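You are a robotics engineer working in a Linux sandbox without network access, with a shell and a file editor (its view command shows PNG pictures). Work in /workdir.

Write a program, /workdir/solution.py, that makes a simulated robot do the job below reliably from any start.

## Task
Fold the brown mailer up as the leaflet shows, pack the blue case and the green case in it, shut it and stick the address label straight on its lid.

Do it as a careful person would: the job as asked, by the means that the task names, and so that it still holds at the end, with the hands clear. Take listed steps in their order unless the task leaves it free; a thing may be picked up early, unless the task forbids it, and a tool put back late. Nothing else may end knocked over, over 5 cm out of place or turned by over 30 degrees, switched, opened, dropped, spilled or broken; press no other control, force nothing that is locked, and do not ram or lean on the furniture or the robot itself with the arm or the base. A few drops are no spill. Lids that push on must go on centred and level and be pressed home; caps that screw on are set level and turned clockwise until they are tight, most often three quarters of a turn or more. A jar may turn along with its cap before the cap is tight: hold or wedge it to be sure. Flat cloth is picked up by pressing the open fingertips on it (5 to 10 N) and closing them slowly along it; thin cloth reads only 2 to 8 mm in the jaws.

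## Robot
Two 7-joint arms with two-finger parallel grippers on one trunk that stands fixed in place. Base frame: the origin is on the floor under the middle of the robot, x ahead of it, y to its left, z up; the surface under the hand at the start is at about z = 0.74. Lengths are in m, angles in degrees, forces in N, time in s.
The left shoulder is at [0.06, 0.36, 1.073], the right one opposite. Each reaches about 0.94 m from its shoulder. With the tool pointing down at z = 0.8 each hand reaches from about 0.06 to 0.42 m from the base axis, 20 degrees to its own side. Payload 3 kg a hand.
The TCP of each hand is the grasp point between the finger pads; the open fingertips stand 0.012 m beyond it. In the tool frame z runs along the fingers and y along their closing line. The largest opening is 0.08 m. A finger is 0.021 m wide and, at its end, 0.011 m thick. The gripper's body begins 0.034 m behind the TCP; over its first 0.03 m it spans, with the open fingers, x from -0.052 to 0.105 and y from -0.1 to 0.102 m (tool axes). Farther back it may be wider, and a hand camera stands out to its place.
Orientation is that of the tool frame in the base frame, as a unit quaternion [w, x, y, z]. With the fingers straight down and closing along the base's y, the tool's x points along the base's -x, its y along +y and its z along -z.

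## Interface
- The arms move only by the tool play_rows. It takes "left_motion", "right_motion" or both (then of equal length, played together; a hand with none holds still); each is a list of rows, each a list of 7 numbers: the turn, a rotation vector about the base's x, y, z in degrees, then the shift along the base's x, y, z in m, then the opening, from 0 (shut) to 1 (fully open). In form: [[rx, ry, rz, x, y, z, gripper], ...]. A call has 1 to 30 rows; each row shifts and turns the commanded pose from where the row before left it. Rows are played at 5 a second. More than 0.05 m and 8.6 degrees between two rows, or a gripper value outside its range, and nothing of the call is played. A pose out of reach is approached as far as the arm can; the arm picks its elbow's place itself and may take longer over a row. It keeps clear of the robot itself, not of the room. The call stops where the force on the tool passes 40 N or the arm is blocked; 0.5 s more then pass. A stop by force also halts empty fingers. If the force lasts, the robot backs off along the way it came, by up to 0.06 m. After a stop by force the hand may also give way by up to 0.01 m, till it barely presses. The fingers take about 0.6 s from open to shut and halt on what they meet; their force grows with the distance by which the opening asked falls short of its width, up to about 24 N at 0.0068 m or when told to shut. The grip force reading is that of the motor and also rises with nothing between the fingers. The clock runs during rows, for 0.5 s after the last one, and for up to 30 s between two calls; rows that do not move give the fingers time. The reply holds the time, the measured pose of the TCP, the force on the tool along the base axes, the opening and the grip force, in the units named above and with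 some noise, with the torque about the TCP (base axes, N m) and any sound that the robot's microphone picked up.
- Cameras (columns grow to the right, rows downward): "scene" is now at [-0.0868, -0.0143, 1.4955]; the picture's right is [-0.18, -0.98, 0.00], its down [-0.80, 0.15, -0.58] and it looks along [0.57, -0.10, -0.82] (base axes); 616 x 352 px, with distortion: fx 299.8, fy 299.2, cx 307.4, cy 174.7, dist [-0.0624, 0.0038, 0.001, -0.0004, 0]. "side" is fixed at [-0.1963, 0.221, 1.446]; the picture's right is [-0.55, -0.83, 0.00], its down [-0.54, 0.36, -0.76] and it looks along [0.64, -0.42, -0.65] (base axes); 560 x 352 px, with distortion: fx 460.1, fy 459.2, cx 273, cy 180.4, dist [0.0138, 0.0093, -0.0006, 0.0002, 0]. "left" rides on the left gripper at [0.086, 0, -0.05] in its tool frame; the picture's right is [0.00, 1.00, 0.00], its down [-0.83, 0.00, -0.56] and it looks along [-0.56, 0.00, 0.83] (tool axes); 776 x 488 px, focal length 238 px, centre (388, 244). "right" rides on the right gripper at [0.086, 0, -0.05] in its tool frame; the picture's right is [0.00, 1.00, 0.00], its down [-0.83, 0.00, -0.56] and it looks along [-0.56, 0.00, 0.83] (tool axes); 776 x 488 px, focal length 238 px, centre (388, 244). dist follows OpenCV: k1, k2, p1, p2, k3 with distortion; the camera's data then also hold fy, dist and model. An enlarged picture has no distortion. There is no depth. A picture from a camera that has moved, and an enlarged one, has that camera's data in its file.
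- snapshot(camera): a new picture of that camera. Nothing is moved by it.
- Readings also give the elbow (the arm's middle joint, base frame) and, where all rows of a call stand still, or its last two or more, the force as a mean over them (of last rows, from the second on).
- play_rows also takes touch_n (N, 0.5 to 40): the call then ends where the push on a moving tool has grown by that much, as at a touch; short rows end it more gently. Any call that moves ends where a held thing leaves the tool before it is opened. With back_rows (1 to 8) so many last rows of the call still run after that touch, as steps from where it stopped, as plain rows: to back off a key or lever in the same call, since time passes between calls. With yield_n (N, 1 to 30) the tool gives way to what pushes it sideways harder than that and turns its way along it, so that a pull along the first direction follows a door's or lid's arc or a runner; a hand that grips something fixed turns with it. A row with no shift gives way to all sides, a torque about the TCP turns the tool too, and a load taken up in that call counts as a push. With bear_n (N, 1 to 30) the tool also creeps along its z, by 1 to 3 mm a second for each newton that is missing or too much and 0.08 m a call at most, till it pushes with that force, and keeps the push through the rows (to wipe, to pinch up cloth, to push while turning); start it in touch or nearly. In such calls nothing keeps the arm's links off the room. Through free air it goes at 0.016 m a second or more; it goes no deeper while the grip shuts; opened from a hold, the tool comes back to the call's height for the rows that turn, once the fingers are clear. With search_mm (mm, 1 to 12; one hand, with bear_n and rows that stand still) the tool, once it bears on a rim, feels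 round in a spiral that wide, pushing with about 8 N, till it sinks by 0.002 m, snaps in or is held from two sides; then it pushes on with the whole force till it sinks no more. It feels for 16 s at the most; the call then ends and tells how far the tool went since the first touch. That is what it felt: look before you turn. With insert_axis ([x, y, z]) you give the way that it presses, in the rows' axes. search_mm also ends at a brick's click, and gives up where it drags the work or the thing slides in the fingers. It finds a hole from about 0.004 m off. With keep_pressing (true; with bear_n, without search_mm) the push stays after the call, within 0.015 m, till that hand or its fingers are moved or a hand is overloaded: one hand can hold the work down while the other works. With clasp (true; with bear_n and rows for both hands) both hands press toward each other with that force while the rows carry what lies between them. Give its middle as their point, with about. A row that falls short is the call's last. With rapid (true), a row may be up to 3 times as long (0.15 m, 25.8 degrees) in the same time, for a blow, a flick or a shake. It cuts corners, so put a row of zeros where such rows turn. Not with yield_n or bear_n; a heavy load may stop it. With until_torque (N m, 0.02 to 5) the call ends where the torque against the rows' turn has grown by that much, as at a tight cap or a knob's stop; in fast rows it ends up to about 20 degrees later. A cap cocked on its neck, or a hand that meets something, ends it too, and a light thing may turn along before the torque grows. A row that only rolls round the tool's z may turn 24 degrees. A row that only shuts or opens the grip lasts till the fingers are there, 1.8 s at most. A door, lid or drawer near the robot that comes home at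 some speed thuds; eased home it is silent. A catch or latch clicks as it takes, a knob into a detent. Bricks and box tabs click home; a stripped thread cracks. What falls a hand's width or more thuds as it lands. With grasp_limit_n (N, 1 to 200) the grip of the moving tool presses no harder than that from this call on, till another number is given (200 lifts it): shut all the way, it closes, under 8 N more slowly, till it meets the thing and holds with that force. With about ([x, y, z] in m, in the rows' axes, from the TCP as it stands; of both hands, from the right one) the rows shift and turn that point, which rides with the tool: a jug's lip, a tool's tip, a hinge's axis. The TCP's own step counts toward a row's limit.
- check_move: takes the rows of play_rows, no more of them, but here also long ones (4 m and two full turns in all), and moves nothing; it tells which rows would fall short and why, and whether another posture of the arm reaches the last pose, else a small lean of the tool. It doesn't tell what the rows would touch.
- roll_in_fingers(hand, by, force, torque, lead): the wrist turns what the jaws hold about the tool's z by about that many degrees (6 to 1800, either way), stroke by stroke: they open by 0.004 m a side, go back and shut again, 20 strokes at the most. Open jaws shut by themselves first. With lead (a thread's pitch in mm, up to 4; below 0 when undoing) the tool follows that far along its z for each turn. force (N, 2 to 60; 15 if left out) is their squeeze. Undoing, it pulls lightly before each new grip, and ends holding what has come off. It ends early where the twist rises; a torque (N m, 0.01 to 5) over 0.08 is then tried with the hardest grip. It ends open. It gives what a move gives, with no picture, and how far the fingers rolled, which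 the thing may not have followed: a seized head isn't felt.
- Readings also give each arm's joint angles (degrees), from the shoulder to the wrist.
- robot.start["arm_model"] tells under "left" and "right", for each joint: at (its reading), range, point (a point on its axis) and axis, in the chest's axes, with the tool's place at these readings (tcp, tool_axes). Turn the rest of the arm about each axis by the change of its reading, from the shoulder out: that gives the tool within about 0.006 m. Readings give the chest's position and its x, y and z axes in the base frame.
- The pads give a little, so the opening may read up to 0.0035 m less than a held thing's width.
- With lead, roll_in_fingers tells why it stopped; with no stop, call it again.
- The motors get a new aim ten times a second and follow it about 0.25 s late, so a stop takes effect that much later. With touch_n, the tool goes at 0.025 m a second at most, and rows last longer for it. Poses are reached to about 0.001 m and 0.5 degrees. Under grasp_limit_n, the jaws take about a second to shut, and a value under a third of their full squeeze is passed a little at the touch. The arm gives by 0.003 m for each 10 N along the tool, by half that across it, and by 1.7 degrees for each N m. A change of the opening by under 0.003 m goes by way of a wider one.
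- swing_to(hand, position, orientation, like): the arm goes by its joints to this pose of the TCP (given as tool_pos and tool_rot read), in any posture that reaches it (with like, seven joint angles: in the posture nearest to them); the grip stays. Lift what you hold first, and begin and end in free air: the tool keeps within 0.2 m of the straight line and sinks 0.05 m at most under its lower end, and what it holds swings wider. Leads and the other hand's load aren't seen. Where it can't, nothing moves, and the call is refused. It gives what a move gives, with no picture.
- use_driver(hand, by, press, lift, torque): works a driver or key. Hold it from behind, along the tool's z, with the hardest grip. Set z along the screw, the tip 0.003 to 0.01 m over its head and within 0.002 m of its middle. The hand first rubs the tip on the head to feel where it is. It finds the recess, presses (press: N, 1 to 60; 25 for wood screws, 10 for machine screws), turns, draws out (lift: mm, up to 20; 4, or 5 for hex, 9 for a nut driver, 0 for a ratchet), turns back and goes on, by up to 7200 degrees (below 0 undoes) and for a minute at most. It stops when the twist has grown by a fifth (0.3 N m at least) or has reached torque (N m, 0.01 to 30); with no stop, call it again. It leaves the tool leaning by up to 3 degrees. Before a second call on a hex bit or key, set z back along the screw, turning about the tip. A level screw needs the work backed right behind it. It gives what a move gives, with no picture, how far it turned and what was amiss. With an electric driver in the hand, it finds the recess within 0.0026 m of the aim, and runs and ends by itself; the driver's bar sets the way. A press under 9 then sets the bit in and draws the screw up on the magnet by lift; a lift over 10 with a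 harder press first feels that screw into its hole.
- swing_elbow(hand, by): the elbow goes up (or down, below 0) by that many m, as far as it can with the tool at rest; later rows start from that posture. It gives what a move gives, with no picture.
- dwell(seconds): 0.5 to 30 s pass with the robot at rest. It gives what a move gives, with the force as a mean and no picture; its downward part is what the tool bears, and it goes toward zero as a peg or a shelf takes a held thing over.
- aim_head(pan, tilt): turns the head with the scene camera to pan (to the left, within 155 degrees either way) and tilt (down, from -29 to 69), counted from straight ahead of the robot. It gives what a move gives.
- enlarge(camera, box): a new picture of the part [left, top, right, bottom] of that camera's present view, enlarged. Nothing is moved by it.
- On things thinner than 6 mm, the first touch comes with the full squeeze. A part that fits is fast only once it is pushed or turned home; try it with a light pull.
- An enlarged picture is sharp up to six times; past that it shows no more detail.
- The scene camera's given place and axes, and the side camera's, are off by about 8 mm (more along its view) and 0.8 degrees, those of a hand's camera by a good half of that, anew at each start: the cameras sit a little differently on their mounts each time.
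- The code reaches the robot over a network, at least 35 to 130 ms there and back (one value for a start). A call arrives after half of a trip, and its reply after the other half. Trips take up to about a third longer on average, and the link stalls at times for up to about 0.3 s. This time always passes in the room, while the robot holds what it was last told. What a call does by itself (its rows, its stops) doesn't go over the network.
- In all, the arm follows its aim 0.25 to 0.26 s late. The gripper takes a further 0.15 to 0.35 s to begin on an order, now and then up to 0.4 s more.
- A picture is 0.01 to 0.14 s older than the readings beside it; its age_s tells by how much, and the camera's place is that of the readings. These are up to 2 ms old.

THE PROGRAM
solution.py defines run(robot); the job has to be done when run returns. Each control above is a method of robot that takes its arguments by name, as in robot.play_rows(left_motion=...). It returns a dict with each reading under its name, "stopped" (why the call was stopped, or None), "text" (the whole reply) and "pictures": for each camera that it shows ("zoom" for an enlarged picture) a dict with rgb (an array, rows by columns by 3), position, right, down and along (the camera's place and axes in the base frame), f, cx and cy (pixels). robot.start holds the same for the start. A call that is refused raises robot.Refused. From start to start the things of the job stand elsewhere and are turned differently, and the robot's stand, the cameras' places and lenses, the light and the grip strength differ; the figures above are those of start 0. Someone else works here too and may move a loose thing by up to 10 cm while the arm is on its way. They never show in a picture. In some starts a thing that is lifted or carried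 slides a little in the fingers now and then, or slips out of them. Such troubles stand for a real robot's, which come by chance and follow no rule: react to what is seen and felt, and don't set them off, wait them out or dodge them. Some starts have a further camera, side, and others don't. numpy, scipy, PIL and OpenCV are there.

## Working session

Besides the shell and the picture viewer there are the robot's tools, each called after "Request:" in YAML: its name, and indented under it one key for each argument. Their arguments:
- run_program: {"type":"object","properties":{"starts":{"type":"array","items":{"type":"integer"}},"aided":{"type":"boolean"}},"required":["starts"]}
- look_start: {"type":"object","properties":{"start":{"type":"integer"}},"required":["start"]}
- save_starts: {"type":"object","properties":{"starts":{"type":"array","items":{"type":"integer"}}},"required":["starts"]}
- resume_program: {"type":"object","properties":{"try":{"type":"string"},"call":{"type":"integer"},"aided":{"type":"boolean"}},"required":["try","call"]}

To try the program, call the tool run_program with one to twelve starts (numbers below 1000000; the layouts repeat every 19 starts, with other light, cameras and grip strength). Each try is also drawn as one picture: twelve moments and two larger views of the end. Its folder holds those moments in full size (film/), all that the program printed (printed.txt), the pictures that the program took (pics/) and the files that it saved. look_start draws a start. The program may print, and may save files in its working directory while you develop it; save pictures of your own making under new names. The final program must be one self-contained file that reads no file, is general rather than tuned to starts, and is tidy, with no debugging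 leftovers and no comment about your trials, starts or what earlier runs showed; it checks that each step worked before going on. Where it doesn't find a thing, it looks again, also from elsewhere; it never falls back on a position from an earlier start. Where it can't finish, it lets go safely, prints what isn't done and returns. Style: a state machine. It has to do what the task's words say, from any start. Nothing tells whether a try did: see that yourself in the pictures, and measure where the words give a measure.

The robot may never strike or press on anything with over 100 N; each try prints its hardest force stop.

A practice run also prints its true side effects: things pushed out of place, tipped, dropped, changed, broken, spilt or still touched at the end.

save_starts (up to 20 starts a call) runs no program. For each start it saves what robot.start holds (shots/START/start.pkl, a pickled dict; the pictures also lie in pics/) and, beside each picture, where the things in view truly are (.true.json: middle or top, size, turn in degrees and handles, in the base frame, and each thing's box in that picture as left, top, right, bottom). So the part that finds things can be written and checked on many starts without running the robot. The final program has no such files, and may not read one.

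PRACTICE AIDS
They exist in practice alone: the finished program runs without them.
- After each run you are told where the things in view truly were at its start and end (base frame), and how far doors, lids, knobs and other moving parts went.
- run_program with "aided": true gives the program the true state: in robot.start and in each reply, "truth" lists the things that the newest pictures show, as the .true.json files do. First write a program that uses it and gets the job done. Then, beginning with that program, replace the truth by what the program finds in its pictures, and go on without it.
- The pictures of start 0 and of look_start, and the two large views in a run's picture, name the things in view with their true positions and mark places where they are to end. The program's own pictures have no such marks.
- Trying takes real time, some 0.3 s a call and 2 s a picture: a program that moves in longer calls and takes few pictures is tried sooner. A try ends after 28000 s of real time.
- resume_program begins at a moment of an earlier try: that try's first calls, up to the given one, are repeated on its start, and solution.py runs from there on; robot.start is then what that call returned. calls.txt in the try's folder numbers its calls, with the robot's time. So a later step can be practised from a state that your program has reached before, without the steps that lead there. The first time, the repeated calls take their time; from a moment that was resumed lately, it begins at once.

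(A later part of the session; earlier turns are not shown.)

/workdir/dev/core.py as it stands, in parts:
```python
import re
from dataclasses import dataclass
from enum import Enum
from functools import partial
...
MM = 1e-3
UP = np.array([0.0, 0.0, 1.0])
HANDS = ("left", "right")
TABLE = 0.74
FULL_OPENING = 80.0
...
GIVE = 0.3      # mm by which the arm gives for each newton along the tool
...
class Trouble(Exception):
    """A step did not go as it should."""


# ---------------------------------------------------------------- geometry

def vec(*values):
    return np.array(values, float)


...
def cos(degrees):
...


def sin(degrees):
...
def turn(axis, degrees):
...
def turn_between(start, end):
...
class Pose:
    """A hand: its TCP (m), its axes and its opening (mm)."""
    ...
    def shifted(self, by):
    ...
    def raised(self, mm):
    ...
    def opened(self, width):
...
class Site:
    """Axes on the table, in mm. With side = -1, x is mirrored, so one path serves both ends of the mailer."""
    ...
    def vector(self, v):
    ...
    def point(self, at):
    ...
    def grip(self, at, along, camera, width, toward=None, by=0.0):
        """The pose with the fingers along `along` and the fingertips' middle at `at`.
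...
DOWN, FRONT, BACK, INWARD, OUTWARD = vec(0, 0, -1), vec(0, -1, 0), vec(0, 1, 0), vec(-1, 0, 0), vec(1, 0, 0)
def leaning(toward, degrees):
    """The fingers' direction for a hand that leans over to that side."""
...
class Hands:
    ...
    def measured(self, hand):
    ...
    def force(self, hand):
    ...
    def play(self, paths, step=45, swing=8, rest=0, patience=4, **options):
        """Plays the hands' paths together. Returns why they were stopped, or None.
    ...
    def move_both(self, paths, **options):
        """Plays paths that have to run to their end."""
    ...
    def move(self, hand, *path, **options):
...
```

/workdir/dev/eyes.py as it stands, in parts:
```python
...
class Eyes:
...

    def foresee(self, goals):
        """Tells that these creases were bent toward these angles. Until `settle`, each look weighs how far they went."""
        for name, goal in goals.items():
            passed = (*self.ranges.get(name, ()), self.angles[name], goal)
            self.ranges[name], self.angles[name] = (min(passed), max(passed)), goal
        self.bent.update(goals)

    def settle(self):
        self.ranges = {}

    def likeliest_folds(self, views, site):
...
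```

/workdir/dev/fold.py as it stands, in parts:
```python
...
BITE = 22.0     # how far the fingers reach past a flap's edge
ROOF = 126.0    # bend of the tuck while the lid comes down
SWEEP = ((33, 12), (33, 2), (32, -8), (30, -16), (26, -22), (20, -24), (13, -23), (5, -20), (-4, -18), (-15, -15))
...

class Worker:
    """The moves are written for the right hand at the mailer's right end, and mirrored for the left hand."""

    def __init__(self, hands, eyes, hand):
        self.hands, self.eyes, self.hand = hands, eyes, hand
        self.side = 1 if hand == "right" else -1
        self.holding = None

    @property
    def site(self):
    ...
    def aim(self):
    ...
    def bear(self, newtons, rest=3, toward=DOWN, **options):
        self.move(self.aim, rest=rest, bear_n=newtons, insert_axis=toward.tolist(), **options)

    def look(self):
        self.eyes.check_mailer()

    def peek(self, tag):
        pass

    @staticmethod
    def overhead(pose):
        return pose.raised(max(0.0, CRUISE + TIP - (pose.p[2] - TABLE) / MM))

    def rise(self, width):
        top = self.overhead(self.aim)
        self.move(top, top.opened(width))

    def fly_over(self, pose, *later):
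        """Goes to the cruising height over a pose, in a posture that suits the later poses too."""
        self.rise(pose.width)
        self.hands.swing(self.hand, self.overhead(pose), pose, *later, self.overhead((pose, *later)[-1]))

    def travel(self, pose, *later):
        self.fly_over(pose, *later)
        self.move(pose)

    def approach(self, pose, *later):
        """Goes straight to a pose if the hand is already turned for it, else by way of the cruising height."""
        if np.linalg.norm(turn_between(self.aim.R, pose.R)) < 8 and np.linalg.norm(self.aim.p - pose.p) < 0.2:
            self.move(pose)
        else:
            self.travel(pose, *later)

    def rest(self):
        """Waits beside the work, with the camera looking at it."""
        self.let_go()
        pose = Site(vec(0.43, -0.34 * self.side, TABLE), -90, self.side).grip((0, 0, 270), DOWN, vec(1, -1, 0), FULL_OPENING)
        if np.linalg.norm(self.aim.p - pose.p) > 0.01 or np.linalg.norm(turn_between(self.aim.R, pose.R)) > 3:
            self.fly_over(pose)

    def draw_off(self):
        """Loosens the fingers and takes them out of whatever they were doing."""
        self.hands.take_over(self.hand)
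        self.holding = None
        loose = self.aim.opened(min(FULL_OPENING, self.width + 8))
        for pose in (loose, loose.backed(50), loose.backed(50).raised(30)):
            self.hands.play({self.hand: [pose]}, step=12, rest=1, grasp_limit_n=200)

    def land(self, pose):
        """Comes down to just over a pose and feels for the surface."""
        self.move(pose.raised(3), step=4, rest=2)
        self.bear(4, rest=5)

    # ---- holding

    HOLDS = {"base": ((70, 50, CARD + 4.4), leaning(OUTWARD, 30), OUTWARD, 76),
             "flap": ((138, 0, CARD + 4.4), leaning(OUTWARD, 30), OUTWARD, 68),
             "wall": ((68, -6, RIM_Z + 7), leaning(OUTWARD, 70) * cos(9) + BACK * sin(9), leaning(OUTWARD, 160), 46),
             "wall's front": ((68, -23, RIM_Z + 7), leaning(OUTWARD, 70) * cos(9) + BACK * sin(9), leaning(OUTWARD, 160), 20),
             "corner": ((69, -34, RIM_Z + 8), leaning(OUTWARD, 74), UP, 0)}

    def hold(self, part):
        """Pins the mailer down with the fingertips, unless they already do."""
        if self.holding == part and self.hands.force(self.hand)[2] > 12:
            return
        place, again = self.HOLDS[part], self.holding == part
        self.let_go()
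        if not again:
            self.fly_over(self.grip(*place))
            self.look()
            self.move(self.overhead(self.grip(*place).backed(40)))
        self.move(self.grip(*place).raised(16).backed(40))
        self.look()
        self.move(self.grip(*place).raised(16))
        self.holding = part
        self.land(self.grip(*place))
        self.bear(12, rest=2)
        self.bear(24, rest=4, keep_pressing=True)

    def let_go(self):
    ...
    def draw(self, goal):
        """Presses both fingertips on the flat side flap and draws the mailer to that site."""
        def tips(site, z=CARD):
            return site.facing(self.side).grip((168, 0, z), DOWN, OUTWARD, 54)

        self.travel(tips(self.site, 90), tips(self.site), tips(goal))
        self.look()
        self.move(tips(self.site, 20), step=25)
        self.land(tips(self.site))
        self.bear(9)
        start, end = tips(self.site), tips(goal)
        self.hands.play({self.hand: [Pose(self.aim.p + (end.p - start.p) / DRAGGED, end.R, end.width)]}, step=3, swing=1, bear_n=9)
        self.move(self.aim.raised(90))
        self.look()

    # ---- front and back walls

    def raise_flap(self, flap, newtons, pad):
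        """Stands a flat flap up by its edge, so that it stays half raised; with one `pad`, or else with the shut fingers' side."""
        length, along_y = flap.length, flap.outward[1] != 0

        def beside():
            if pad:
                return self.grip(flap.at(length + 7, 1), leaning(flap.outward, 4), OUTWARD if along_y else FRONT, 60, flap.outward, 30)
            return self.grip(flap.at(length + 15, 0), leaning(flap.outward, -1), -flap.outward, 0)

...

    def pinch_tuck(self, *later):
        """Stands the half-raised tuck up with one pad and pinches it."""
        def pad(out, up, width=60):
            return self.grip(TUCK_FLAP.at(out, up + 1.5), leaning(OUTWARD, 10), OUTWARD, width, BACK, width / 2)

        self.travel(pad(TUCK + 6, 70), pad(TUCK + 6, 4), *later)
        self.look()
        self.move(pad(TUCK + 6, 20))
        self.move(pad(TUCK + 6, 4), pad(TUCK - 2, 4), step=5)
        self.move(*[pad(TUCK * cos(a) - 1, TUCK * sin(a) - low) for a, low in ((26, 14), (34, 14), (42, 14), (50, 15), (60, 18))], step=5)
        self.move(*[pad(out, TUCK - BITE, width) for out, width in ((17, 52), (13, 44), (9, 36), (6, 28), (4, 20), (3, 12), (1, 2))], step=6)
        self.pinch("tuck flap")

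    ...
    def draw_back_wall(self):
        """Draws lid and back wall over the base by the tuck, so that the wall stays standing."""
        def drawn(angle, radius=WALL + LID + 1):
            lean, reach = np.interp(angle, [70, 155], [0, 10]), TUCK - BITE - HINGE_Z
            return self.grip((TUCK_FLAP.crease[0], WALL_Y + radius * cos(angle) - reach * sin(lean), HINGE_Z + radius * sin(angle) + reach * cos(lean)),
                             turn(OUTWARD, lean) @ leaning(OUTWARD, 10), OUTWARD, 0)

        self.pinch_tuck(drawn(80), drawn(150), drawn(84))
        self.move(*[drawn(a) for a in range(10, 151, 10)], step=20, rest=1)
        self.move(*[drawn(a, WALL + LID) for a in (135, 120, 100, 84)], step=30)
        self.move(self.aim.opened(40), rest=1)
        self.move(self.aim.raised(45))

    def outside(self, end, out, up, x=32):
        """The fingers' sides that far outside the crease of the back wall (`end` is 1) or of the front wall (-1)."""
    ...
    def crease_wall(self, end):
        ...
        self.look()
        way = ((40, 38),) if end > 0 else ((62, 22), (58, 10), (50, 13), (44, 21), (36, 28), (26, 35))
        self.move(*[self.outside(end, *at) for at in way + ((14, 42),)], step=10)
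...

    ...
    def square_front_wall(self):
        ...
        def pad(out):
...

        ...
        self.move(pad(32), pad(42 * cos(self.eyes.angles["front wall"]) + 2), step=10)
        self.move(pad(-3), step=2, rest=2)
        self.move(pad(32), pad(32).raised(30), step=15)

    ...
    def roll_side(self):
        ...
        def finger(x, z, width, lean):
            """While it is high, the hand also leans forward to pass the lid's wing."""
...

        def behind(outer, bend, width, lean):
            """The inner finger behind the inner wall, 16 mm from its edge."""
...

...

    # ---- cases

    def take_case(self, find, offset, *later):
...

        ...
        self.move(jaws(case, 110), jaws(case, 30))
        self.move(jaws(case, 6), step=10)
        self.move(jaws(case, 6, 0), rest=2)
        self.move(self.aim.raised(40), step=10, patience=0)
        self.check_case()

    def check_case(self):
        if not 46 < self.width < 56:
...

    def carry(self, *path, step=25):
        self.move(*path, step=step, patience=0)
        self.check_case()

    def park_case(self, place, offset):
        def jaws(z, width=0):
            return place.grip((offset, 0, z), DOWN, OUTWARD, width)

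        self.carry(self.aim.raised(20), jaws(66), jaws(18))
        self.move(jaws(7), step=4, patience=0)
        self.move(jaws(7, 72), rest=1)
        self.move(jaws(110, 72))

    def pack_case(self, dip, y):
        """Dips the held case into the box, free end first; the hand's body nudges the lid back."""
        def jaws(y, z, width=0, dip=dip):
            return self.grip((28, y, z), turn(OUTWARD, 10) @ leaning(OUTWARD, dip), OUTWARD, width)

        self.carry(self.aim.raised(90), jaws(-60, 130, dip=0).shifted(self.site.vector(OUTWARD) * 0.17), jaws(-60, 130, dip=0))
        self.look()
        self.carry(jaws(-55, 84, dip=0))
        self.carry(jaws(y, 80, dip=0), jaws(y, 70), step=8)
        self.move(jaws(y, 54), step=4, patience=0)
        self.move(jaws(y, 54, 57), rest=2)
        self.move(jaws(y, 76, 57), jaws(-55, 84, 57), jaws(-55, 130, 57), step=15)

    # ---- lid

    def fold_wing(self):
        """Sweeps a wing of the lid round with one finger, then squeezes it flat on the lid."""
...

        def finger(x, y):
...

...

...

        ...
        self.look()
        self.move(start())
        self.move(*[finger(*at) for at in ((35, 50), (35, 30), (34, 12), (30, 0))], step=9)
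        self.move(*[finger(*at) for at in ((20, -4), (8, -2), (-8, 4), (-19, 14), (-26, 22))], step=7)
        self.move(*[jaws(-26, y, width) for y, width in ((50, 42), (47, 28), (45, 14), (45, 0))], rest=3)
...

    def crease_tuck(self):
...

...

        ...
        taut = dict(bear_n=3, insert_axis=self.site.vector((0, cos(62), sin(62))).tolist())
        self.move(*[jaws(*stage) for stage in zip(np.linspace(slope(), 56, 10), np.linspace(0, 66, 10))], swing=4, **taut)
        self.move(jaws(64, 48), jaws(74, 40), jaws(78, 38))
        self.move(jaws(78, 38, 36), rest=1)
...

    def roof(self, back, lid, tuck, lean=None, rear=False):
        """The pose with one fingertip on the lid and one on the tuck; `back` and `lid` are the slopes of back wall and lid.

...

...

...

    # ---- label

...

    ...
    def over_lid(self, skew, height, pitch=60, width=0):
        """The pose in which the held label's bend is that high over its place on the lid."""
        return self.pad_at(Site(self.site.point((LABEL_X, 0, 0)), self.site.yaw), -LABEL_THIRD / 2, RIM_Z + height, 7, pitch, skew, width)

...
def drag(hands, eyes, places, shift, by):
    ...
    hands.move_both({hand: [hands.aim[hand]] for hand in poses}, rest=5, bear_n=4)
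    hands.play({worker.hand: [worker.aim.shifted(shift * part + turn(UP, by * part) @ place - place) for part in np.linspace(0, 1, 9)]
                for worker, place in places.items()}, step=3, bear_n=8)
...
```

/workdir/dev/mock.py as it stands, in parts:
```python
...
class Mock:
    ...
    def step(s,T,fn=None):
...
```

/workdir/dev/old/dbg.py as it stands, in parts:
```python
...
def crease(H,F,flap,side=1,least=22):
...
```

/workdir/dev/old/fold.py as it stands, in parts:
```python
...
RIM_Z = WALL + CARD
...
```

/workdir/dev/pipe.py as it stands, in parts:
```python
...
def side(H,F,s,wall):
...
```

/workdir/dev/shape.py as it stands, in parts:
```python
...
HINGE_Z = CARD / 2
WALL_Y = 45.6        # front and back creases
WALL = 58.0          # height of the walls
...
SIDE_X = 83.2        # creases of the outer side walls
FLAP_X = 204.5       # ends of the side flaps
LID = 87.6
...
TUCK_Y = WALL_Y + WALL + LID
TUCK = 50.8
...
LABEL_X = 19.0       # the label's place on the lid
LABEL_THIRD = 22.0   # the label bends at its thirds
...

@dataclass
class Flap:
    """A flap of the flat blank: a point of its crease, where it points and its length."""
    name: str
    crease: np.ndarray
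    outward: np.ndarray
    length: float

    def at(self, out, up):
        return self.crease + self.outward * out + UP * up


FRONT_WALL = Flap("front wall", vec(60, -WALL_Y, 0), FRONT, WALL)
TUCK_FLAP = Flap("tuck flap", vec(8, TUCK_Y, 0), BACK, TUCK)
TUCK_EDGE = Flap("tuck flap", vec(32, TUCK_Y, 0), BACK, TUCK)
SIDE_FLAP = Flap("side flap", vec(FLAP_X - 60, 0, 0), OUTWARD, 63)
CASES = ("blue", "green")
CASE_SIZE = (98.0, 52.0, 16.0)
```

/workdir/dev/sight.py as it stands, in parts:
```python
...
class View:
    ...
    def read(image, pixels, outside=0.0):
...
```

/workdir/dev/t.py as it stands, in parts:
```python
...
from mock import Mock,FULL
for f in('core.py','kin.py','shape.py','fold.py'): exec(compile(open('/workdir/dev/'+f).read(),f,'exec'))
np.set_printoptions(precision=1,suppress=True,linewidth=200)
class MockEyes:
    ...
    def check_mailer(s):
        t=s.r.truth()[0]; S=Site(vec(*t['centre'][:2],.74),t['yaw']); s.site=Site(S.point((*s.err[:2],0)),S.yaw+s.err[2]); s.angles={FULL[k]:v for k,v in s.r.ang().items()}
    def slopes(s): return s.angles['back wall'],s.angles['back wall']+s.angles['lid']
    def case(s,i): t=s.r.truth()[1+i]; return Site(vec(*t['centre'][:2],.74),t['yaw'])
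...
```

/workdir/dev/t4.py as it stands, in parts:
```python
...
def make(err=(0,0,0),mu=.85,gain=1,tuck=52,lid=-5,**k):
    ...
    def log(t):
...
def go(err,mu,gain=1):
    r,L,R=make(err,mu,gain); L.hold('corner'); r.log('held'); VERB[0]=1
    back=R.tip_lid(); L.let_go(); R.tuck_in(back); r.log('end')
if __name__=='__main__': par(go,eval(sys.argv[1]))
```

```bash
cd /workdir/dev; cat > /tmp/ed1.py <<'EOF'
import re
def sub(f, old, new, n=1):
    s = open(f).read()
    assert s.count(old) >= 1, (f, old[:70])
    assert n == 0 or s.count(old) == n, (f, old[:70], s.count(old))
    open(f, 'w').write(s.replace(old, new))
def between(f, a, b, new):
    s = open(f).read(); i = s.index(a); j = s.index(b, i) if b else len(s)
    open(f, 'w').write(s[:i] + new + s[j:])
EOF
cp /tmp/ed1.py ed.py; cat > /tmp/e.py <<'EOF'
from ed import *
f='core.py'
sub(f,'import re\nfrom dataclasses','import re\nfrom contextlib import suppress\nfrom dataclasses')
sub(f,'''    """A step did not go as it should."""
''','''    """A step did not go as it should."""


class Lost(Trouble):
    """A thing is not seen."""
''')
f='shape.py'
between(f,'@dataclass\nclass Flap','CASES =','''@dataclass
class Flap:
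    """A flap of the flat blank: a point of its crease, where it points, its length, and the angles that raising it leaves."""
    crease: np.ndarray
    outward: np.ndarray
    length: float
    raised: dict

    def at(self, out, up):
        return self.crease + self.outward * out + UP * up


FRONT_WALL = Flap(vec(60, -WALL_Y, 0), FRONT, WALL, {"front wall": 35})
TUCK_FLAP = Flap(vec(32, TUCK_Y, 0), BACK, TUCK, {"tuck flap": 38, "lid": 0, "back wall": 0})
SIDE_FLAP = Flap(vec(FLAP_X - 60, 0, 0), OUTWARD, 63, {"outer wall": 0, "wall top": 15, "inner wall": 20})
SIDE_PARTS = tuple(SIDE_FLAP.raised)
''')
f='fold.py'
between(f,'ROOF = 126.0','class Worker','''ROOF = 114.0    # bend of the tuck while the lid comes down
TIPPED = 28.0   # bend of the lid when the fingers take it
DRAGGED = 0.8   # the share of the fingers' way that a dragged blank follows
SWEEP = ((33, 12), (33, 2), (32, -8), (30, -16), (26, -22), (20, -24), (13, -23), (5, -20), (-4, -18), (-15, -15))


''')
between(f,'    def peek(self','    @staticmethod\n    def overhead','''    def foresee(self, goals):
        """Tells the eyes which creases are about to be bent; of a pair, the one at this hand's end is meant."""
        self.eyes.foresee({name if name in self.eyes.angles else f"{self.hand} {name}": goal for name, goal in goals.items()})

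    def side_angles(self):
        """The angle of this end's outer wall, and the bend from there to the inner wall."""
        outer, top, inner = (self.eyes.angles[f"{self.hand} {part}"] for part in SIDE_PARTS)
        return outer, top + inner

''')
between(f,'    def rise(self','    def fly_over','''    def rise(self, width):
        """Goes up to the cruising height; if the other arm is in the way, it first makes way to its own side."""
        def up():
            return [self.overhead(self.aim), self.overhead(self.aim).opened(width)]

        if self.hands.play({self.hand: up()}):
            self.move(self.aim.shifted(vec(0, -0.08 * self.side, 0)))
            self.move(*up())

''')
between(f,'    def rest(self','    def draw_off','''    def rest(self, ahead=0.43, aside=0.34):
        """Waits beside the work, with the camera looking at it."""
        self.let_go()
        pose = Site(vec(ahead, -aside * self.side, TABLE), -90, self.side).grip((0, 0, 270), DOWN, vec(1, -1, 0), FULL_OPENING)
        if np.linalg.norm(self.aim.p - pose.p) > 0.01 or np.linalg.norm(turn_between(self.aim.R, pose.R)) > 3:
            self.fly_over(pose)

''')
sub(f,'"corner": ((69, -34,','"corner": ((72, -34,')
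between(f,'        start, end = tips(self.site), tips(goal)','    # ---- front and back','''        start, end, pressed = tips(self.site), tips(goal), self.aim
        self.hands.play({self.hand: [Pose(pressed.p + (end.p - start.p) / DRAGGED, end.R, end.width)]}, step=3, swing=1, bear_n=9)
        self.eyes.foresee_move(pressed.p, (self.aim.p - pressed.p) * DRAGGED, turn_between(pressed.R, self.aim.R)[2] * DRAGGED)
        self.move(self.aim.raised(90))
        self.look()

''')
between(f,'    def raise_flap','    def pinch_tuck','''    def raise_flap(self, flap, newtons):
        """Stands a flat flap up with one pad pressed against its edge, so that it stays half raised."""
        length = flap.length

        def beside():
            return self.grip(flap.at(length + 7, 1), leaning(flap.outward, 4), OUTWARD if flap.outward[1] else FRONT, 60, flap.outward, 30)

        self.approach(beside().raised(45), beside(), beside().raised(length).shifted(self.site.vector(-flap.outward) * length * MM))
        self.look()
        self.move(beside().raised(17))
        self.land(beside())
        self.foresee(flap.raised)
        inward, support = self.site.vector(-flap.outward), self.hands.force(self.hand)[2]
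        self.move(self.aim.raised(GIVE * support + 0.5) if support > 2 else beside().raised(-2), rest=1)
        for _ in range(4):
            before = self.hands.measured(self.hand).p
            self.bear(3.5, rest=6, toward=inward)
            if (self.hands.measured(self.hand).p - before) @ inward < 1.2 * MM:
                break
        if support > 2:
            self.bear(4)
        self.bear(newtons, rest=4, toward=inward)
        start = self.aim

        def arc(angle, beyond=0.0):
            radius = length + beyond
            return start.raised(radius * sin(angle)).shifted(inward * (length - radius * cos(angle)) * MM)

        for slope, angles in ((0, (0.5, 1.2, 2.2, 3.5, 5, 7, 9, 11, 13, 16, 19, 22, 25, 28)), (30, range(31, 47, 3)), (50, range(49, 65, 3))):
            push = inward * cos(slope) - UP * sin(slope)
            self.move(*[arc(angle) for angle in angles], bear_n=newtons, insert_axis=push.tolist())
            crept = self.aim.p - arc(angles[-1]).p
            if crept @ push > 10 * MM:
                return self.move(self.aim.raised(25).shifted(-inward * 15 * MM))
            start = start.shifted(crept)
        self.move(arc(74, -1), arc(84, -1), step=6)
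        self.move(arc(70, 5), arc(55, 14), arc(55, 14).raised(15), step=20)

''')
sub(f,'self.grip(TUCK_FLAP.at(out, up + 1.5), leaning','self.grip((8, TUCK_Y + out, up + HINGE_Z), leaning')
sub(f,'(TUCK_FLAP.crease[0], WALL_Y + radius','(8, WALL_Y + radius')
sub(f,'''        self.pinch_tuck(drawn(80), drawn(150), drawn(84))
''','''        self.pinch_tuck(drawn(80), drawn(150), drawn(84))
        self.foresee({"back wall": 68, "lid": 8, "tuck flap": 0})
''')
sub(f,'''        self.look()
        self.move(pad(TUCK + 6, 20))
''','''        self.look()
        self.foresee({"tuck flap": 40})
        self.move(pad(TUCK + 6, 20))
''')
sub(f,'''        way = ((40, 38),) if end > 0''','''        ears = {f"{hand} {'back' if end > 0 else 'front'} ear": -14 for hand in HANDS}
        self.foresee(ears | ({"back wall": 82, "lid": 5, "left lid wing": 0, "right lid wing": 0} if end > 0 else {"front wall": 83}))
        way = ((40, 38),) if end > 0''')
sub(f,'''        self.look()
        self.move(self.outside(1, 40, 38)''','''        self.look()
        self.foresee({"back wall": 85})
        self.move(self.outside(1, 40, 38)''')
sub(f,'''        self.move(pad(-3), step=2, rest=2)
''','''        self.foresee({"front wall": 86})
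        self.move(pad(-3), step=2, rest=2)
''')
sub(f,'''        self.look()
        self.move(finger(33, 32))
''','''        self.look()
        self.foresee({"back ear" if end > 0 else "front ear": 92})
        self.move(finger(33, 32))
''')
between(f,'        def behind(outer, bend','    # ---- cases','''        def behind(outer, bend, width, lean, off=0):
            """The inner finger behind the inner wall, 16 mm from its edge."""
            inner = outer + bend
            edge = vec(SIDE_X, HINGE_Z) + (HINGE_Z + off) * vec(sin(inner), -cos(inner))
            edge += sum(length * vec(cos(a), sin(a)) for length, a in ((WALL, outer), (6.7, outer + bend / 2), (59.5, inner)))
            return finger(*edge - 16 * vec(cos(inner), sin(inner)), width, lean)

        def cradle(part, width=42, off=0):
            """The fingers astride a flap that has sprung back from being rolled, that far on its way up."""
            outer, bend = self.side_angles()
            outer = np.interp(part, [0, 1], [np.clip(outer, 40, 84), 84])
            return behind(outer, np.interp(part, [0, 1], [min(bend, 182 - outer), 98]), width, np.interp(outer, [45, 85], [42, 25]), off)

        latched = {"outer wall": 90, "wall top": 95, "inner wall": 85}
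        if sum(self.side_angles()) > 115:
            self.travel(cradle(0, 64, 15).raised(40), cradle(1), finger(44, 25, 32, 0))
            self.look()
            self.move(cradle(0, 64, 15).raised(40), cradle(0, 64, 15), cradle(0, 52, 3), *map(cradle, np.linspace(0, 1, 6)), step=7)
            self.foresee(latched)
        else:
            self.travel(finger(208, 80, 0, 8), finger(208, 13, 0, 8), behind(65, 78, 74, 26), finger(44, 25, 32, 0))
            self.look()
            self.foresee(latched)
            self.move(finger(208, 25, 0, 8), step=25)
            self.move(*[finger(x, z, 0, lean) for x, z, lean in ((208, 13, 8), (199, 13, 11), (193, 19, 14), (186, 27, 16), (177, 34, 17), (166, 40, 17))], step=8)
            self.move(*[behind(*stage) for stage in ((6, 66, 0, 22), (18, 66, 0, 22), (30, 66, 0, 22), (40, 68, 20, 25), (52, 72, 50, 25), (65, 78, 74, 26))], step=12)
            self.move(*[behind(*stage) for stage in ((75, 82, 76, 27), (82, 86, 74, 28), (85, 89, 64, 28), (87, 92, 55, 27), (88, 95, 50, 25))], step=7)
        self.move(*[finger(*stage) for stage in ((33, 50, 46, 19), (34, 40, 42, 12), (38, 31, 38, 6), (44, 25, 32, 0))], step=5)
        return self.latch_side()

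    def latch_side(self):
        """Squeezes the two side walls together while the palm presses on them."""
        def jaws(x, z, width):
            return self.grip((x, -10, z), DOWN, FRONT, width)

        def clicked():
            return "click" in self.hands.heard[before:]

        before = len(self.hands.heard)
        self.move(*[jaws(x, 23, width) for x, width in ((72, 31), (75, 24), (78, 17), (79, 13))])
        for squeeze in (3, 6, 3):
            self.move(jaws(80, 23, 0), rest=1)
            self.move(self.aim, rest=4, grasp_limit_n=squeeze)
            self.hands.play({self.hand: [jaws(80, 18, 0)]}, step=2)
            for palm in (10, 18, 26):
                if self.hands.play({self.hand: [self.aim]}, rest=5, bear_n=palm, insert_axis=DOWN.tolist()) or palm > 15 and clicked():
                    break
            self.hands.play({self.hand: [self.aim.opened(15)]}, rest=2, grasp_limit_n=200)
            self.move(jaws(80, 23, 15))
            if clicked():
                break
        self.move(jaws(76, 23, 36), rest=1)
        self.move(jaws(66, 30, 60), jaws(62, 55, 70), jaws(62, 80, 70), step=10)
        return clicked()

''')
sub(f,'''        self.move(jaws(case, 6), step=10)
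        self.move(jaws(case, 6, 0), rest=2)
        self.move(self.aim.raised(40), step=10, patience=0)
        self.check_case()
''','''        self.move(jaws(case, 3), step=10)
        self.move(jaws(case, 3, 0), rest=2)
        self.carry(self.aim.raised(28), step=10)
''')
between(f,'    def check_case','    # ---- lid','''    def carry(self, *path, step=25):
        self.move(*path, step=step, patience=0)
        if not 46 < self.width < 56:
            raise Trouble("the case is not between the fingers")

    def park_case(self, place, offset):
        def jaws(z, width=0):
            return place.grip((offset, 0, z), DOWN, OUTWARD, width)

        self.carry(jaws(31), jaws(16))
        self.move(jaws(4), step=4, patience=0)
        self.move(jaws(4, 72), rest=1)
        self.move(jaws(110, 72))

    def pack_case(self):
        """Lowers the held case between the walls; the hand's body nudges the lid back."""
        def jaws(y, z, width=0, x=0):
            return self.grip((x, y, z), leaning(FRONT, 10), OUTWARD, width)

        self.carry(self.aim.raised(55), jaws(-60, 86, x=170), jaws(-60, 86))
        with suppress(Lost):
            self.look()
        self.foresee({"lid": -14})
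        self.carry(jaws(-55, 84), jaws(3, 80), jaws(3, 70), step=8)
        self.move(jaws(3, 52), step=4, patience=0)
        self.move(jaws(3, 52, 57), rest=2)
        self.move(jaws(3, 76, 57), jaws(-55, 84, 57), jaws(-55, 130, 57), step=15)

''')
sub(f,'''        self.move(start())
        self.move(*[finger''','''        self.move(start())
        self.foresee({"lid wing": 98, "lid": 0})
        self.move(*[finger''')
sub(f,'''        self.move(*[jaws(*stage) for stage in zip(np.linspace(slope(), 56, 10), np.linspace(0, 66, 10))], swing=4, **taut)
''','''        way = [jaws(*stage) for stage in zip(np.linspace(slope(), 56, 10), np.linspace(0, 66, 10))]
        self.foresee({"tuck flap": 52, "lid": 5})
        self.move(*way, swing=4, **taut)
''')
between(f,'    def roof(self','    # ---- label','''    @staticmethod
    def roof_points(back, lid, tuck):
        """Where one fingertip touches the tuck and the other the lid; `back` and `lid` are the slopes of back wall and lid."""
        def along(angle):
            return vec(0, cos(angle), sin(angle))

        ridge = vec(36, WALL_Y, HINGE_Z) + WALL * along(back) + LID * along(lid)
        return ridge + 30 * along(lid + tuck) + HINGE_Z * along(lid + tuck - 90), ridge - 42 * along(lid) + HINGE_Z * along(lid - 90)

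    def astride(self, front, rear):
        return self.grip((front + rear) / 2, np.cross(rear - front, OUTWARD), OUTWARD, np.linalg.norm(rear - front))

    def tip_lid(self):
        """Pushes the lid forward by its tuck and bends the tuck in, till both lie between the fingertips. Returns their slopes."""
        def roof(lid, tuck):
            return self.astride(*self.roof_points(back, lid, tuck))

        def pushing(lid, tuck, width=56):
            return self.grip(self.roof_points(back, lid, tuck)[0], leaning(BACK, 22), OUTWARD, width, FRONT, width / 2)

        back = 88
        self.travel(pushing(90, 45).raised(70), roof(115, 110), roof(155, ROOF), self.astride(vec(36, -56, 76), vec(36, 0, 61)))
        self.look()
        (back, lid), tuck = self.eyes.slopes(), self.eyes.angles["tuck flap"]
        tipped = np.clip(lid + 3, back + TIPPED, 138)
        self.move(pushing(lid - 8, tuck).raised(45), pushing(lid - 8, tuck).raised(8))
        self.foresee({"lid": 90, "back wall": 89, "tuck flap": (92, -10)})
        early = ((lid - 2, tuck), (max(lid, tipped - 8), tuck + 8), (tipped - 2, tuck + 18))
        self.move(*[pushing(*stage) for stage in early], step=7)
        self.move(*[pushing(tipped, bend, width) for bend, width in zip(np.linspace(tuck + 24, 104, 4), (56, 54, 52, 50))], step=5)
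        self.move(roof(tipped, 108), roof(tipped + 3, ROOF), rest=2)
        return back, tipped + 3

    def tuck_in(self, back, lid):
        """Takes the lid down till the tuck is behind the front wall; the front finger then makes way, and the other presses it home."""
        def released(lid, front):
            return self.astride(vec(36, *front), self.roof_points(back, lid, 90)[1])

        self.move(*[self.astride(*self.roof_points(back, slope, ROOF)) for slope in np.linspace(lid, 154, 11)], step=5, swing=3)
        touch = self.roof_points(back, 154, ROOF)[0][1:]
        way = np.vstack([np.linspace(touch, (-47, 70), 5)[1:], np.linspace((-47, 70), (-56, 76), 4)[1:]])
        self.move(*[released(*stage) for stage in zip(np.linspace(155.5, 165, len(way)), way)], step=4, swing=3)
        self.move(*[released(slope, way[-1]) for slope in (169, 173, 177)], step=3, swing=3)
        self.bear(10, rest=8)
        self.move(self.aim.raised(15), step=4)
        self.move(self.aim.raised(60))

''')
sub(f,'Site(self.site.point((LABEL_X, 0, 0)), self.site.yaw), -LABEL_THIRD','self.eyes.label_place(), -LABEL_THIRD')
sub(f,'''        self.look()
        self.move(bend_at(110), bend_at(60)''','''        with suppress(Lost):
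            self.look()
        self.move(bend_at(110), bend_at(60)''')
between(f,'    hands.play({worker.hand: [worker.aim.shifted(shift',None,'''    pressed = np.array([worker.aim.p for worker in places])
    hands.play({worker.hand: [worker.aim.shifted(shift * part + turn(UP, by * part) @ place - place) for part in np.linspace(0, 1, 9)]
                for worker, place in places.items()}, step=3, bear_n=8)
    went = np.linalg.norm([worker.aim.p for worker in places] - pressed, axis=1).sum()
    part = DRAGGED * went / sum(np.linalg.norm(shift + turn(UP, by) @ place - place) for place in places.values())
    eyes.foresee_move(middle, shift * part, by * part)
    hands.move_both({hand: [hands.aim[hand].raised(90)] for hand in poses})
    eyes.check_mailer()
''')
f='t.py'
sub(f,"    def slopes(s):","    def foresee(s,g): pass\n    def foresee_move(s,*a): pass\n    def label_place(s): return Site(s.site.point((19,0,0)),s.site.yaw)\n    def slopes(s):")
sub('t4.py','back=R.tip_lid(); L.let_go(); R.tuck_in(back)','back=R.tip_lid(); L.let_go(); R.tuck_in(*back)')
EOF
PYTHONPATH=. python /tmp/e.py; time python t4.py "[((0,0,0),.85),((0,4,0),.6)]"
```

```text
((0, 0, 0), 0.85)
held           fw87 bw88 slope83 tuck52 tip[ 22. 182.] box -0 0 yaw0 tilt0 Lfin-lwt:7
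rise:63 w56.0  fw87 bw88 slope83 tuck52 tip[ 23. 182.] box -0 0 yaw0 tilt0 Lfin-lwt:7
tip_lid:465 w56.0 fw87 bw88 slope83 tuck52 tip[ 23. 182.] box -0 0 yaw0 tilt0 Lfin-lwt:7
tip_lid:468 w56.2 fw87 bw91 slope115 tuck65 tip[-42. 139.] box -0 0 yaw0 tilt0 Lfin-lwt:6 Rfin-tuck:1
tip_lid:469 w50.7 fw87 bw88 slope118 tuck96 tip[-36. 108.] box 0 0 yaw0 tilt0 Rfin-tuck:2 Lfin-lwt:6 Rpad-tuck:6
tip_lid:470 w43.7 fw87 bw87 slope122 tuck103 tip[-34.  97.] box 1 1 yaw1 tilt0 Rpad-tuck:7 Lfin-lwt:13
tuck_in:478 w43.0 fw87 bw89 slope161 tuck68 tip[-69.  49.] box 19 1 yaw1 tilt0 Rpad-tuck:6 Lfin-lwt:9 Rpad-lid:5 Rfin-tuck:1
tuck_in:481 w60.4 fw87 bw92 slope167 tuck52 tip[-81.  47.] box 19 1 yaw0 tilt0 Rfin-tuck:2 Rfin-lid:3 Rpad-lid:1
tuck_in:482 w59.7 fw87 bw92 slope175 tuck43 tip[-83.  35.] box 18 1 yaw0 tilt0 Rfin-lid:4
tuck_in:483 w59.6 fw87 bw92 slope176 tuck41 tip[-84.  36.] box 18 1 yaw0 tilt0 Rfin-lid:5
tuck_in:484 w59.8 fw87 bw92 slope163 tuck44 tip[-85.  61.] box 16 1 yaw-1 tilt0 Rfin-lid:5
tuck_in:485 w59.8 fw87 bw89 slope132 tuck44 tip[-63. 127.] box 8 0 yaw-5 tilt0 Rfin-lid:1
end            fw87 bw89 slope132 tuck44 tip[-63. 127.] box 8 0 yaw-5 tilt0 
((0, 4, 0), 0.6)
held           fw87 bw88 slope83 tuck52 tip[ 22. 182.] box -0 0 yaw0 tilt0 Lfin-lwt:7
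rise:63 w56.0  fw87 bw88 slope83 tuck52 tip[ 22. 182.] box -0 0 yaw0 tilt0 Lfin-lwt:7
tip_lid:465 w56.0 fw87 bw88 slope83 tuck52 tip[ 23. 182.] box -0 0 yaw0 tilt0 Lfin-lwt:7
tip_lid:468 w56.2 fw87 bw90 slope114 tuck67 tip[-40. 139.] box -0 0 yaw0 tilt0 Lfin-lwt:7 Rfin-tuck:1
tip_lid:469 w50.8 fw87 bw88 slope117 tuck101 tip[-32. 106.] box -0 0 yaw0 tilt0 Rfin-tuck:2 Lfin-lwt:7 Rpad-tuck:3
tip_lid:470 w43.8 fw87 bw87 slope121 tuck112 tip[-27.  94.] box 0 0 yaw0 tilt0 Rpad-tuck:7 Lfin-lwt:6
tuck_in:478 w43.0 fw87 bw88 slope161 tuck74 tip[-65.  47.] box 20 2 yaw1 tilt0 Rpad-tuck:7 Lfin-lwt:6 Rpad-lid:5 Rfin-lid:1
tuck_in:481 w60.4 fw87 bw92 slope167 tuck58 tip[-77.  43.] box 20 2 yaw1 tilt0 Rpad-tuck:1 Rfin-tuck:1 Rfin-lid:3 Rpad-lid:2
tuck_in:482 w59.7 fw87 bw92 slope175 tuck47 tip[-81.  33.] box 20 2 yaw1 tilt0 Rfin-lid:5
tuck_in:483 w59.6 fw87 bw92 slope175 tuck47 tip[-81.  33.] box 20 2 yaw1 tilt0 Rfin-lid:5
tuck_in:484 w59.8 fw87 bw92 slope162 tuck50 tip[-82.  59.] box 18 2 yaw-0 tilt0 Rfin-lid:5
tuck_in:485 w59.7 fw87 bw89 slope132 tuck50 tip[-62. 123.] box 10 1 yaw-4 tilt0 Rfin-lid:1
end            fw87 bw89 slope132 tuck50 tip[-62. 123.] box 10 1 yaw-4 tilt0 
real	0m24.107s
user	0m42.898s
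sys	0m0.331s
```

```bash
cd /workdir; for d in runs/0{59,60,61,62,63,64,65}_start*; do if grep -q "PEEK down" $d/log.txt 2>/dev/null; then echo $d; grep -E "PEEK (down|freed|home|pressed)|tip_lid" $d/log.txt | head -12 | grep -E "PEEK|w[23][0-9]\." | cut -c1-150| head -5; fi; done
```

```text
runs/064_start13
765 t952 tip_lid:845<shut:1233 R p[ 35  10 127] F[-1 -8 11] w31.1
  PEEK down [ 37.8 -20.1  82.4] F [ 0.8 -1.5  7.9] rwt=93 rlw=94 lid=67 lwt=94 riw=86 fw=85 rfe=89 tuck=111 row=90 llw=101 lfe=89
  PEEK freed [ 37.2 -32.1  82.1] F [ 0.5 -0.3  3.5] rwt=92 rlw=94 lid=62 lwt=92 riw=87 fw=83 rfe=89 tuck=113 llw=101 row=90 lfe=89
  PEEK home [ 36.2 -29.5  80.4] F [ 0.7 -2.1  5.2] rwt=92 rlw=94 lid=88 lwt=92 riw=87 fw=83 rfe=89 tuck=91 row=90 lfe=89 low=90
  PEEK pressed [ 37.3 -29.2  77.9] F [ 1.1 -1.9  8.1] rwt=92 rlw=94 lid=92 rbe=89 lwt=92 riw=87 fw=83 rfe=89 tuck=88 row=90 lfe=89
runs/065_start16
696 t812 tip_lid:831<shut:1221 R p[ 36  13 125] F[0 0 4] w30.8
  PEEK down [ 35.7 -20.8  84. ] F [ 0.6 -1.7  3.5] lfe=89 rfe=89 llw=94 riw=86 lid=60 row=90 rlw=95 lwt=95 fw=85 rwt=93 tuck=134
736 t859 tip_lid:831<shut:1221 R p[ 36  -3 120] F[ 0 -1  4] w30.9
  PEEK down [ 35.6 -26.2  83.4] F [-0.7  0.3  0.9] lfe=89 rfe=89 llw=93 riw=86 lid=66 row=90 rlw=94 lwt=94 fw=84 rwt=93 tuck=114
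runs/065_start6
624 t740 tip_lid:831<shut:1221 R p[ 36  11 127] F[0 1 5] w31.1
  PEEK down [ 36.1 -21.9  83.9] F [-0.3  1.   2.5] riw=85 fw=85 row=90 lid=58 rfe=89 tuck=134 lwt=95 llw=93 rlw=94 lfe=89 rwt=94
664 t794 tip_lid:831<shut:1221 R p[ 36  -3 122] F[-2  1  6] w31.4
  PEEK down [ 37.8 -29.8  82.7] F [0.3 0.1 4.2] riw=85 fw=84 row=90 lid=66 rfe=89 tuck=112 lwt=95 llw=88 rlw=94 lfe=89 rwt=94
runs/065_start9
730 t907 tip_lid:831<shut:1221 R p[ 36   9 125] F[  1 -11  12] w32.7
  PEEK down [ 36.4 -21.6  83.4] F [ 0.6 -0.7  4.3] lid=68 rlw=94 rwt=94 fw=85 rfe=89 llw=101 riw=86 tuck=111 lwt=94 row=90 lfe=89
  PEEK pressed [ 37.2 -29.8  77.7] F [-1.  -1.   7.5] lid=92 rwt=93 rlw=94 rfe=89 fw=83 riw=86 tuck=88 lwt=93 low=90 row=90 lfe=89
```

```bash
cd /workdir/dev; cat > /tmp/e.py <<'EOF'
from ed import *
f='fold.py'
sub(f,'"corner": ((72, -34, RIM_Z + 8), leaning(OUTWARD, 74), UP, 0)}','"wall\'s edge": ((78, 0, RIM_Z + 8.6), leaning(OUTWARD, 80), UP, 52)}')
sub(f,'vec(36, WALL_Y, HINGE_Z)','vec(ROOF_X, WALL_Y, HINGE_Z)')
sub(f,'vec(36, -56, 76), vec(36, 0, 61)','vec(ROOF_X, -56, 76), vec(ROOF_X, 0, 61)')
sub(f,'vec(36, *front)','vec(ROOF_X, *front)')
sub(f,'TIPPED = 28.0 ','ROOF_X = 15.0   # where the fingers take the lid\nTIPPED = 28.0 ')
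between('t4.py','def go(','if __name__','''def go(err,mu,gain=1,v=0,**k):
    r,L,R=make(err,mu,gain,**k); L.hold("wall's edge"); VERB[0]=v
    back=R.tip_lid(); r.log('tipped'); 
    mv=R.move; n=[0]
    def move(*a,**k):
        mv(*a,**k); n[0]+=1
        if n[0] in(1,2) and not v: r.log(('down','freed')[n[0]-1])
    R.move=move; R.tuck_in(*back); VERB[0]=0; L.let_go(); r.step(1); r.log('end')
''')
EOF
PYTHONPATH=. python /tmp/e.py; time python t4.py "[((0,0,0),.85,1,1),((0,4,0),.6),((3,-4,0),1.1),((-3,0,2),1.1,1.4)]"
```

```text
((0, 0, 0), 0.85, 1, 1)
rise:64 w56.0  fw88 bw88 slope83 tuck52 tip[ 22. 182.] box -0 0 yaw0 tilt0 Lfin-lwt:6
tip_lid:466 w56.0 fw88 bw88 slope83 tuck52 tip[ 22. 182.] box -0 0 yaw0 tilt0 Lfin-lwt:6
tip_lid:469 w56.2 fw87 bw91 slope115 tuck65 tip[-43. 139.] box -0 0 yaw-0 tilt0 Lfin-lwt:6 Rfin-tuck:1
tip_lid:470 w50.7 fw87 bw87 slope119 tuck96 tip[-36. 108.] box -0 0 yaw0 tilt0 Rfin-tuck:2 Lfin-lwt:6 Rpad-tuck:3
tip_lid:471 w43.7 fw87 bw87 slope122 tuck105 tip[-32.  97.] box 0 -0 yaw0 tilt0 Rpad-tuck:3 Lfin-lwt:6
tipped         fw87 bw87 slope122 tuck105 tip[-32.  97.] box 0 -0 yaw0 tilt0 
tuck_in:479 w43.5 fw87 bw86 slope157 tuck102 tip[-41.  44.] box 1 -0 yaw1 tilt0 Rpad-tuck:6 Lfin-lwt:7
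tuck_in:482 w60.9 fw85 bw88 slope155 tuck98 tip[-47.  48.] box 1 0 yaw1 tilt0 Rpad-tuck:5 Lfin-lwt:6 Rpad-lid:13 Rfin-lid:26
tuck_in:483 w60.0 fw84 bw88 slope155 tuck96 tip[-48.  48.] box 1 0 yaw1 tilt0 Rfin-lid:55 Rpad-lid:6 Lfin-lwt:7
tuck_in:484 w59.8 fw84 bw88 slope155 tuck97 tip[-47.  48.] box 1 0 yaw1 tilt0 Rfin-lid:30 Lfin-lwt:5
TROUBLE the right hand was stopped: force
x              fw84 bw88 slope155 tuck97 tip[-47.  48.] box 1 0 yaw1 tilt0 
((0, 4, 0), 0.6)
tipped         fw87 bw87 slope122 tuck111 tip[-28.  93.] box 0 -0 yaw0 tilt0 Lfin-lwt:7 Rfin-tuck:2 Rpad-tuck:4
down           fw87 bw86 slope157 tuck109 tip[-35.  42.] box 2 -0 yaw1 tilt0 Rpad-tuck:7 Lfin-lwt:7
freed          fw86 bw87 slope155 tuck98 tip[-46.  48.] box 1 -0 yaw1 tilt0 Rpad-tuck:6 Lfin-lwt:7 Rfin-lid:25 Rpad-lid:8
end            fw85 bw88 slope124 tuck53 tip[-53. 134.] box 1 -0 yaw1 tilt0 Rfin-lid:53 Rpad-lid:8 Lfin-lwt:6
((3, -4, 0), 1.1)
rise:64 w52.0  fw88 bw88 slope84 tuck52 tip[ 21. 182.] box -0 0 yaw0 tilt0 
tipped         fw88 bw88 slope121 tuck102 tip[-35. 100.] box -0 0 yaw0 tilt0 Lfin-lwt:7 Rfin-tuck:1 Lfin-lw:2 Rpad-tuck:3 Rpad-lid:5
down           fw88 bw87 slope155 tuck99 tip[-45.  47.] box 0 0 yaw0 tilt0 Rpad-lid:2 Rpad-tuck:3 Lfin-lwt:7 Lfin-lw:4
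freed          fw86 bw88 slope155 tuck99 tip[-46.  48.] box 0 0 yaw0 tilt0 Rpad-tuck:2 Lfin-lwt:6 Rpad-lid:8 Rfin-lid:22
TROUBLE the right hand was stopped: force
x              fw85 bw88 slope155 tuck98 tip[-47.  48.] box 0 0 yaw0 tilt0 Rfin-lid:38 Lfin-lwt:6 Rpad-lid:3
((-3, 0, 2), 1.1, 1.4)
tipped         fw87 bw86 slope123 tuck101 tip[-35.  97.] box 1 -0 yaw0 tilt0 Lfin-lwt:7 Rfin-tuck:4 Rpad-tuck:9
down           fw87 bw86 slope158 tuck97 tip[-45.  44.] box 3 -0 yaw1 tilt0 Rpad-tuck:9 Lfin-lwt:7
freed          fw84 bw86 slope155 tuck92 tip[-50.  49.] box 2 0 yaw1 tilt0 Rpad-tuck:7 Lfin-lwt:7 Rpad-lid:12 Rfin-lid:25
TROUBLE the right hand was stopped: force
x              fw83 bw86 slope156 tuck93 tip[-48.  48.] box 2 0 yaw1 tilt0 Rfin-lid:56 Rpad-lid:12 Lfin-lwt:7
real	0m48.369s
user	1m18.833s
sys	0m0.224s
```

```bash
cd /workdir/dev; cat > /tmp/e.py <<'EOF'
from ed import *
f='fold.py'
sub(f,'ROOF = 114.0','ROOF = 124.0')
sub(f,'''        return ridge + 30 * along(lid + tuck) + HINGE_Z''','''        return ridge + min(30, ridge[2] - RIM_Z - 6) * along(lid + tuck) + HINGE_Z''')
between(f,'        self.move(*[self.astride(*self.roof_points(back, slope, ROOF))','        self.bear(10, rest=8)','''        slopes = np.linspace(lid, 164, 18)
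        way = [self.roof_points(back, *stage) for stage in zip(slopes, np.interp(slopes, [150, 164], [ROOF, 108]))]
        self.move(*[self.astride(*points) for points in way], step=5, swing=3)
        self.move(*[released(*stage) for stage in zip(np.linspace(164, 169, 6), np.linspace(way[-1][0][1:], (-54, 74), 6))], step=4, swing=3)
        self.move(*[released(slope, (-54, 74)) for slope in (173, 177)], step=3, swing=3)
''')
sub(f,'roof(tipped, 108), roof(tipped + 3, ROOF)','roof(tipped, 110), roof(tipped + 3, ROOF)')
EOF
PYTHONPATH=. python /tmp/e.py; time python t4.py "[((0,0,0),.85,1,0),((0,4,0),.6),((3,-4,0),1.1),((-3,0,2),1.1,1.4)]"
```

```text
((0, 0, 0), 0.85, 1, 0)
tipped         fw87 bw87 slope122 tuck116 tip[-24.  91.] box 0 -0 yaw0 tilt0 Lfin-lwt:6 Rfin-tuck:2 Rpad-tuck:3 Rpad-lid:2
down           fw87 bw86 slope162 tuck96 tip[-44.  37.] box 1 -0 yaw1 tilt0 Rpad-tuck:6 Lfin-lwt:7 Rpad-lid:7 Rfin-lid:5
freed          fw87 bw88 slope167 tuck95 tip[-44.  29.] box 1 -0 yaw1 tilt0 Rfin-lid:6 Lfin-lwt:6
end            fw87 bw88 slope181 tuck86 tip[-43.   8.] box 1 -0 yaw1 tilt0 Rfin-lid:5 Lfin-lwt:6
((0, 4, 0), 0.6)
tipped         fw87 bw87 slope122 tuck123 tip[-19.  88.] box 0 -0 yaw0 tilt0 Lfin-lwt:7 Rfin-tuck:2 Rpad-tuck:7
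down           fw87 bw86 slope160 tuck102 tip[-40.  39.] box 1 -0 yaw1 tilt0 Rpad-tuck:7 Lfin-lwt:7 Rfin-lid:7 Rpad-lid:5
freed          fw87 bw88 slope166 tuck96 tip[-44.  31.] box 1 -0 yaw1 tilt0 Rfin-lid:7 Rpad-lid:2 Rpad-tuck:5 Lfin-lwt:7
end            fw87 bw88 slope180 tuck87 tip[-43.   9.] box 1 -0 yaw1 tilt0 Rfin-lid:5 Lfin-lwt:6
((3, -4, 0), 1.1)
tipped         fw88 bw88 slope120 tuck112 tip[-28.  95.] box -0 0 yaw0 tilt0 Lfin-lwt:7 Rfin-tuck:1 Lfin-lw:2 Rpad-tuck:3 Rpad-lid:6
down           fw87 bw87 slope163 tuck97 tip[-44.  35.] box 0 -0 yaw0 tilt0 Rpad-lid:5 Rpad-tuck:5 Lfin-lwt:7 Lfin-lw:4 Rfin-lid:2
freed          fw87 bw88 slope168 tuck95 tip[-44.  27.] box 0 0 yaw0 tilt0 Rfin-lid:4 Lfin-lwt:6
end            fw87 bw89 slope182 tuck86 tip[-43.   6.] box 0 0 yaw0 tilt0 Rfin-lid:5 Lfin-lwt:6
((-3, 0, 2), 1.1, 1.4)
tipped         fw87 bw86 slope123 tuck111 tip[-28.  92.] box 1 -0 yaw0 tilt0 Lfin-lwt:7 Rfin-tuck:4 Rpad-tuck:10 Rpad-lid:3
down           fw86 bw86 slope162 tuck95 tip[-45.  38.] box 3 -0 yaw1 tilt0 Rpad-tuck:10 Lfin-lwt:7 Rpad-lid:6 Rfin-lid:7
freed          fw86 bw86 slope167 tuck92 tip[-45.  29.] box 3 -0 yaw1 tilt0 Rfin-lid:7 Lfin-lwt:7
end            fw86 bw86 slope181 tuck83 tip[-43.   7.] box 3 -0 yaw1 tilt0 Rfin-lid:7 Lfin-lwt:6
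real	0m43.564s
user	1m13.129s
sys	0m0.158s
```

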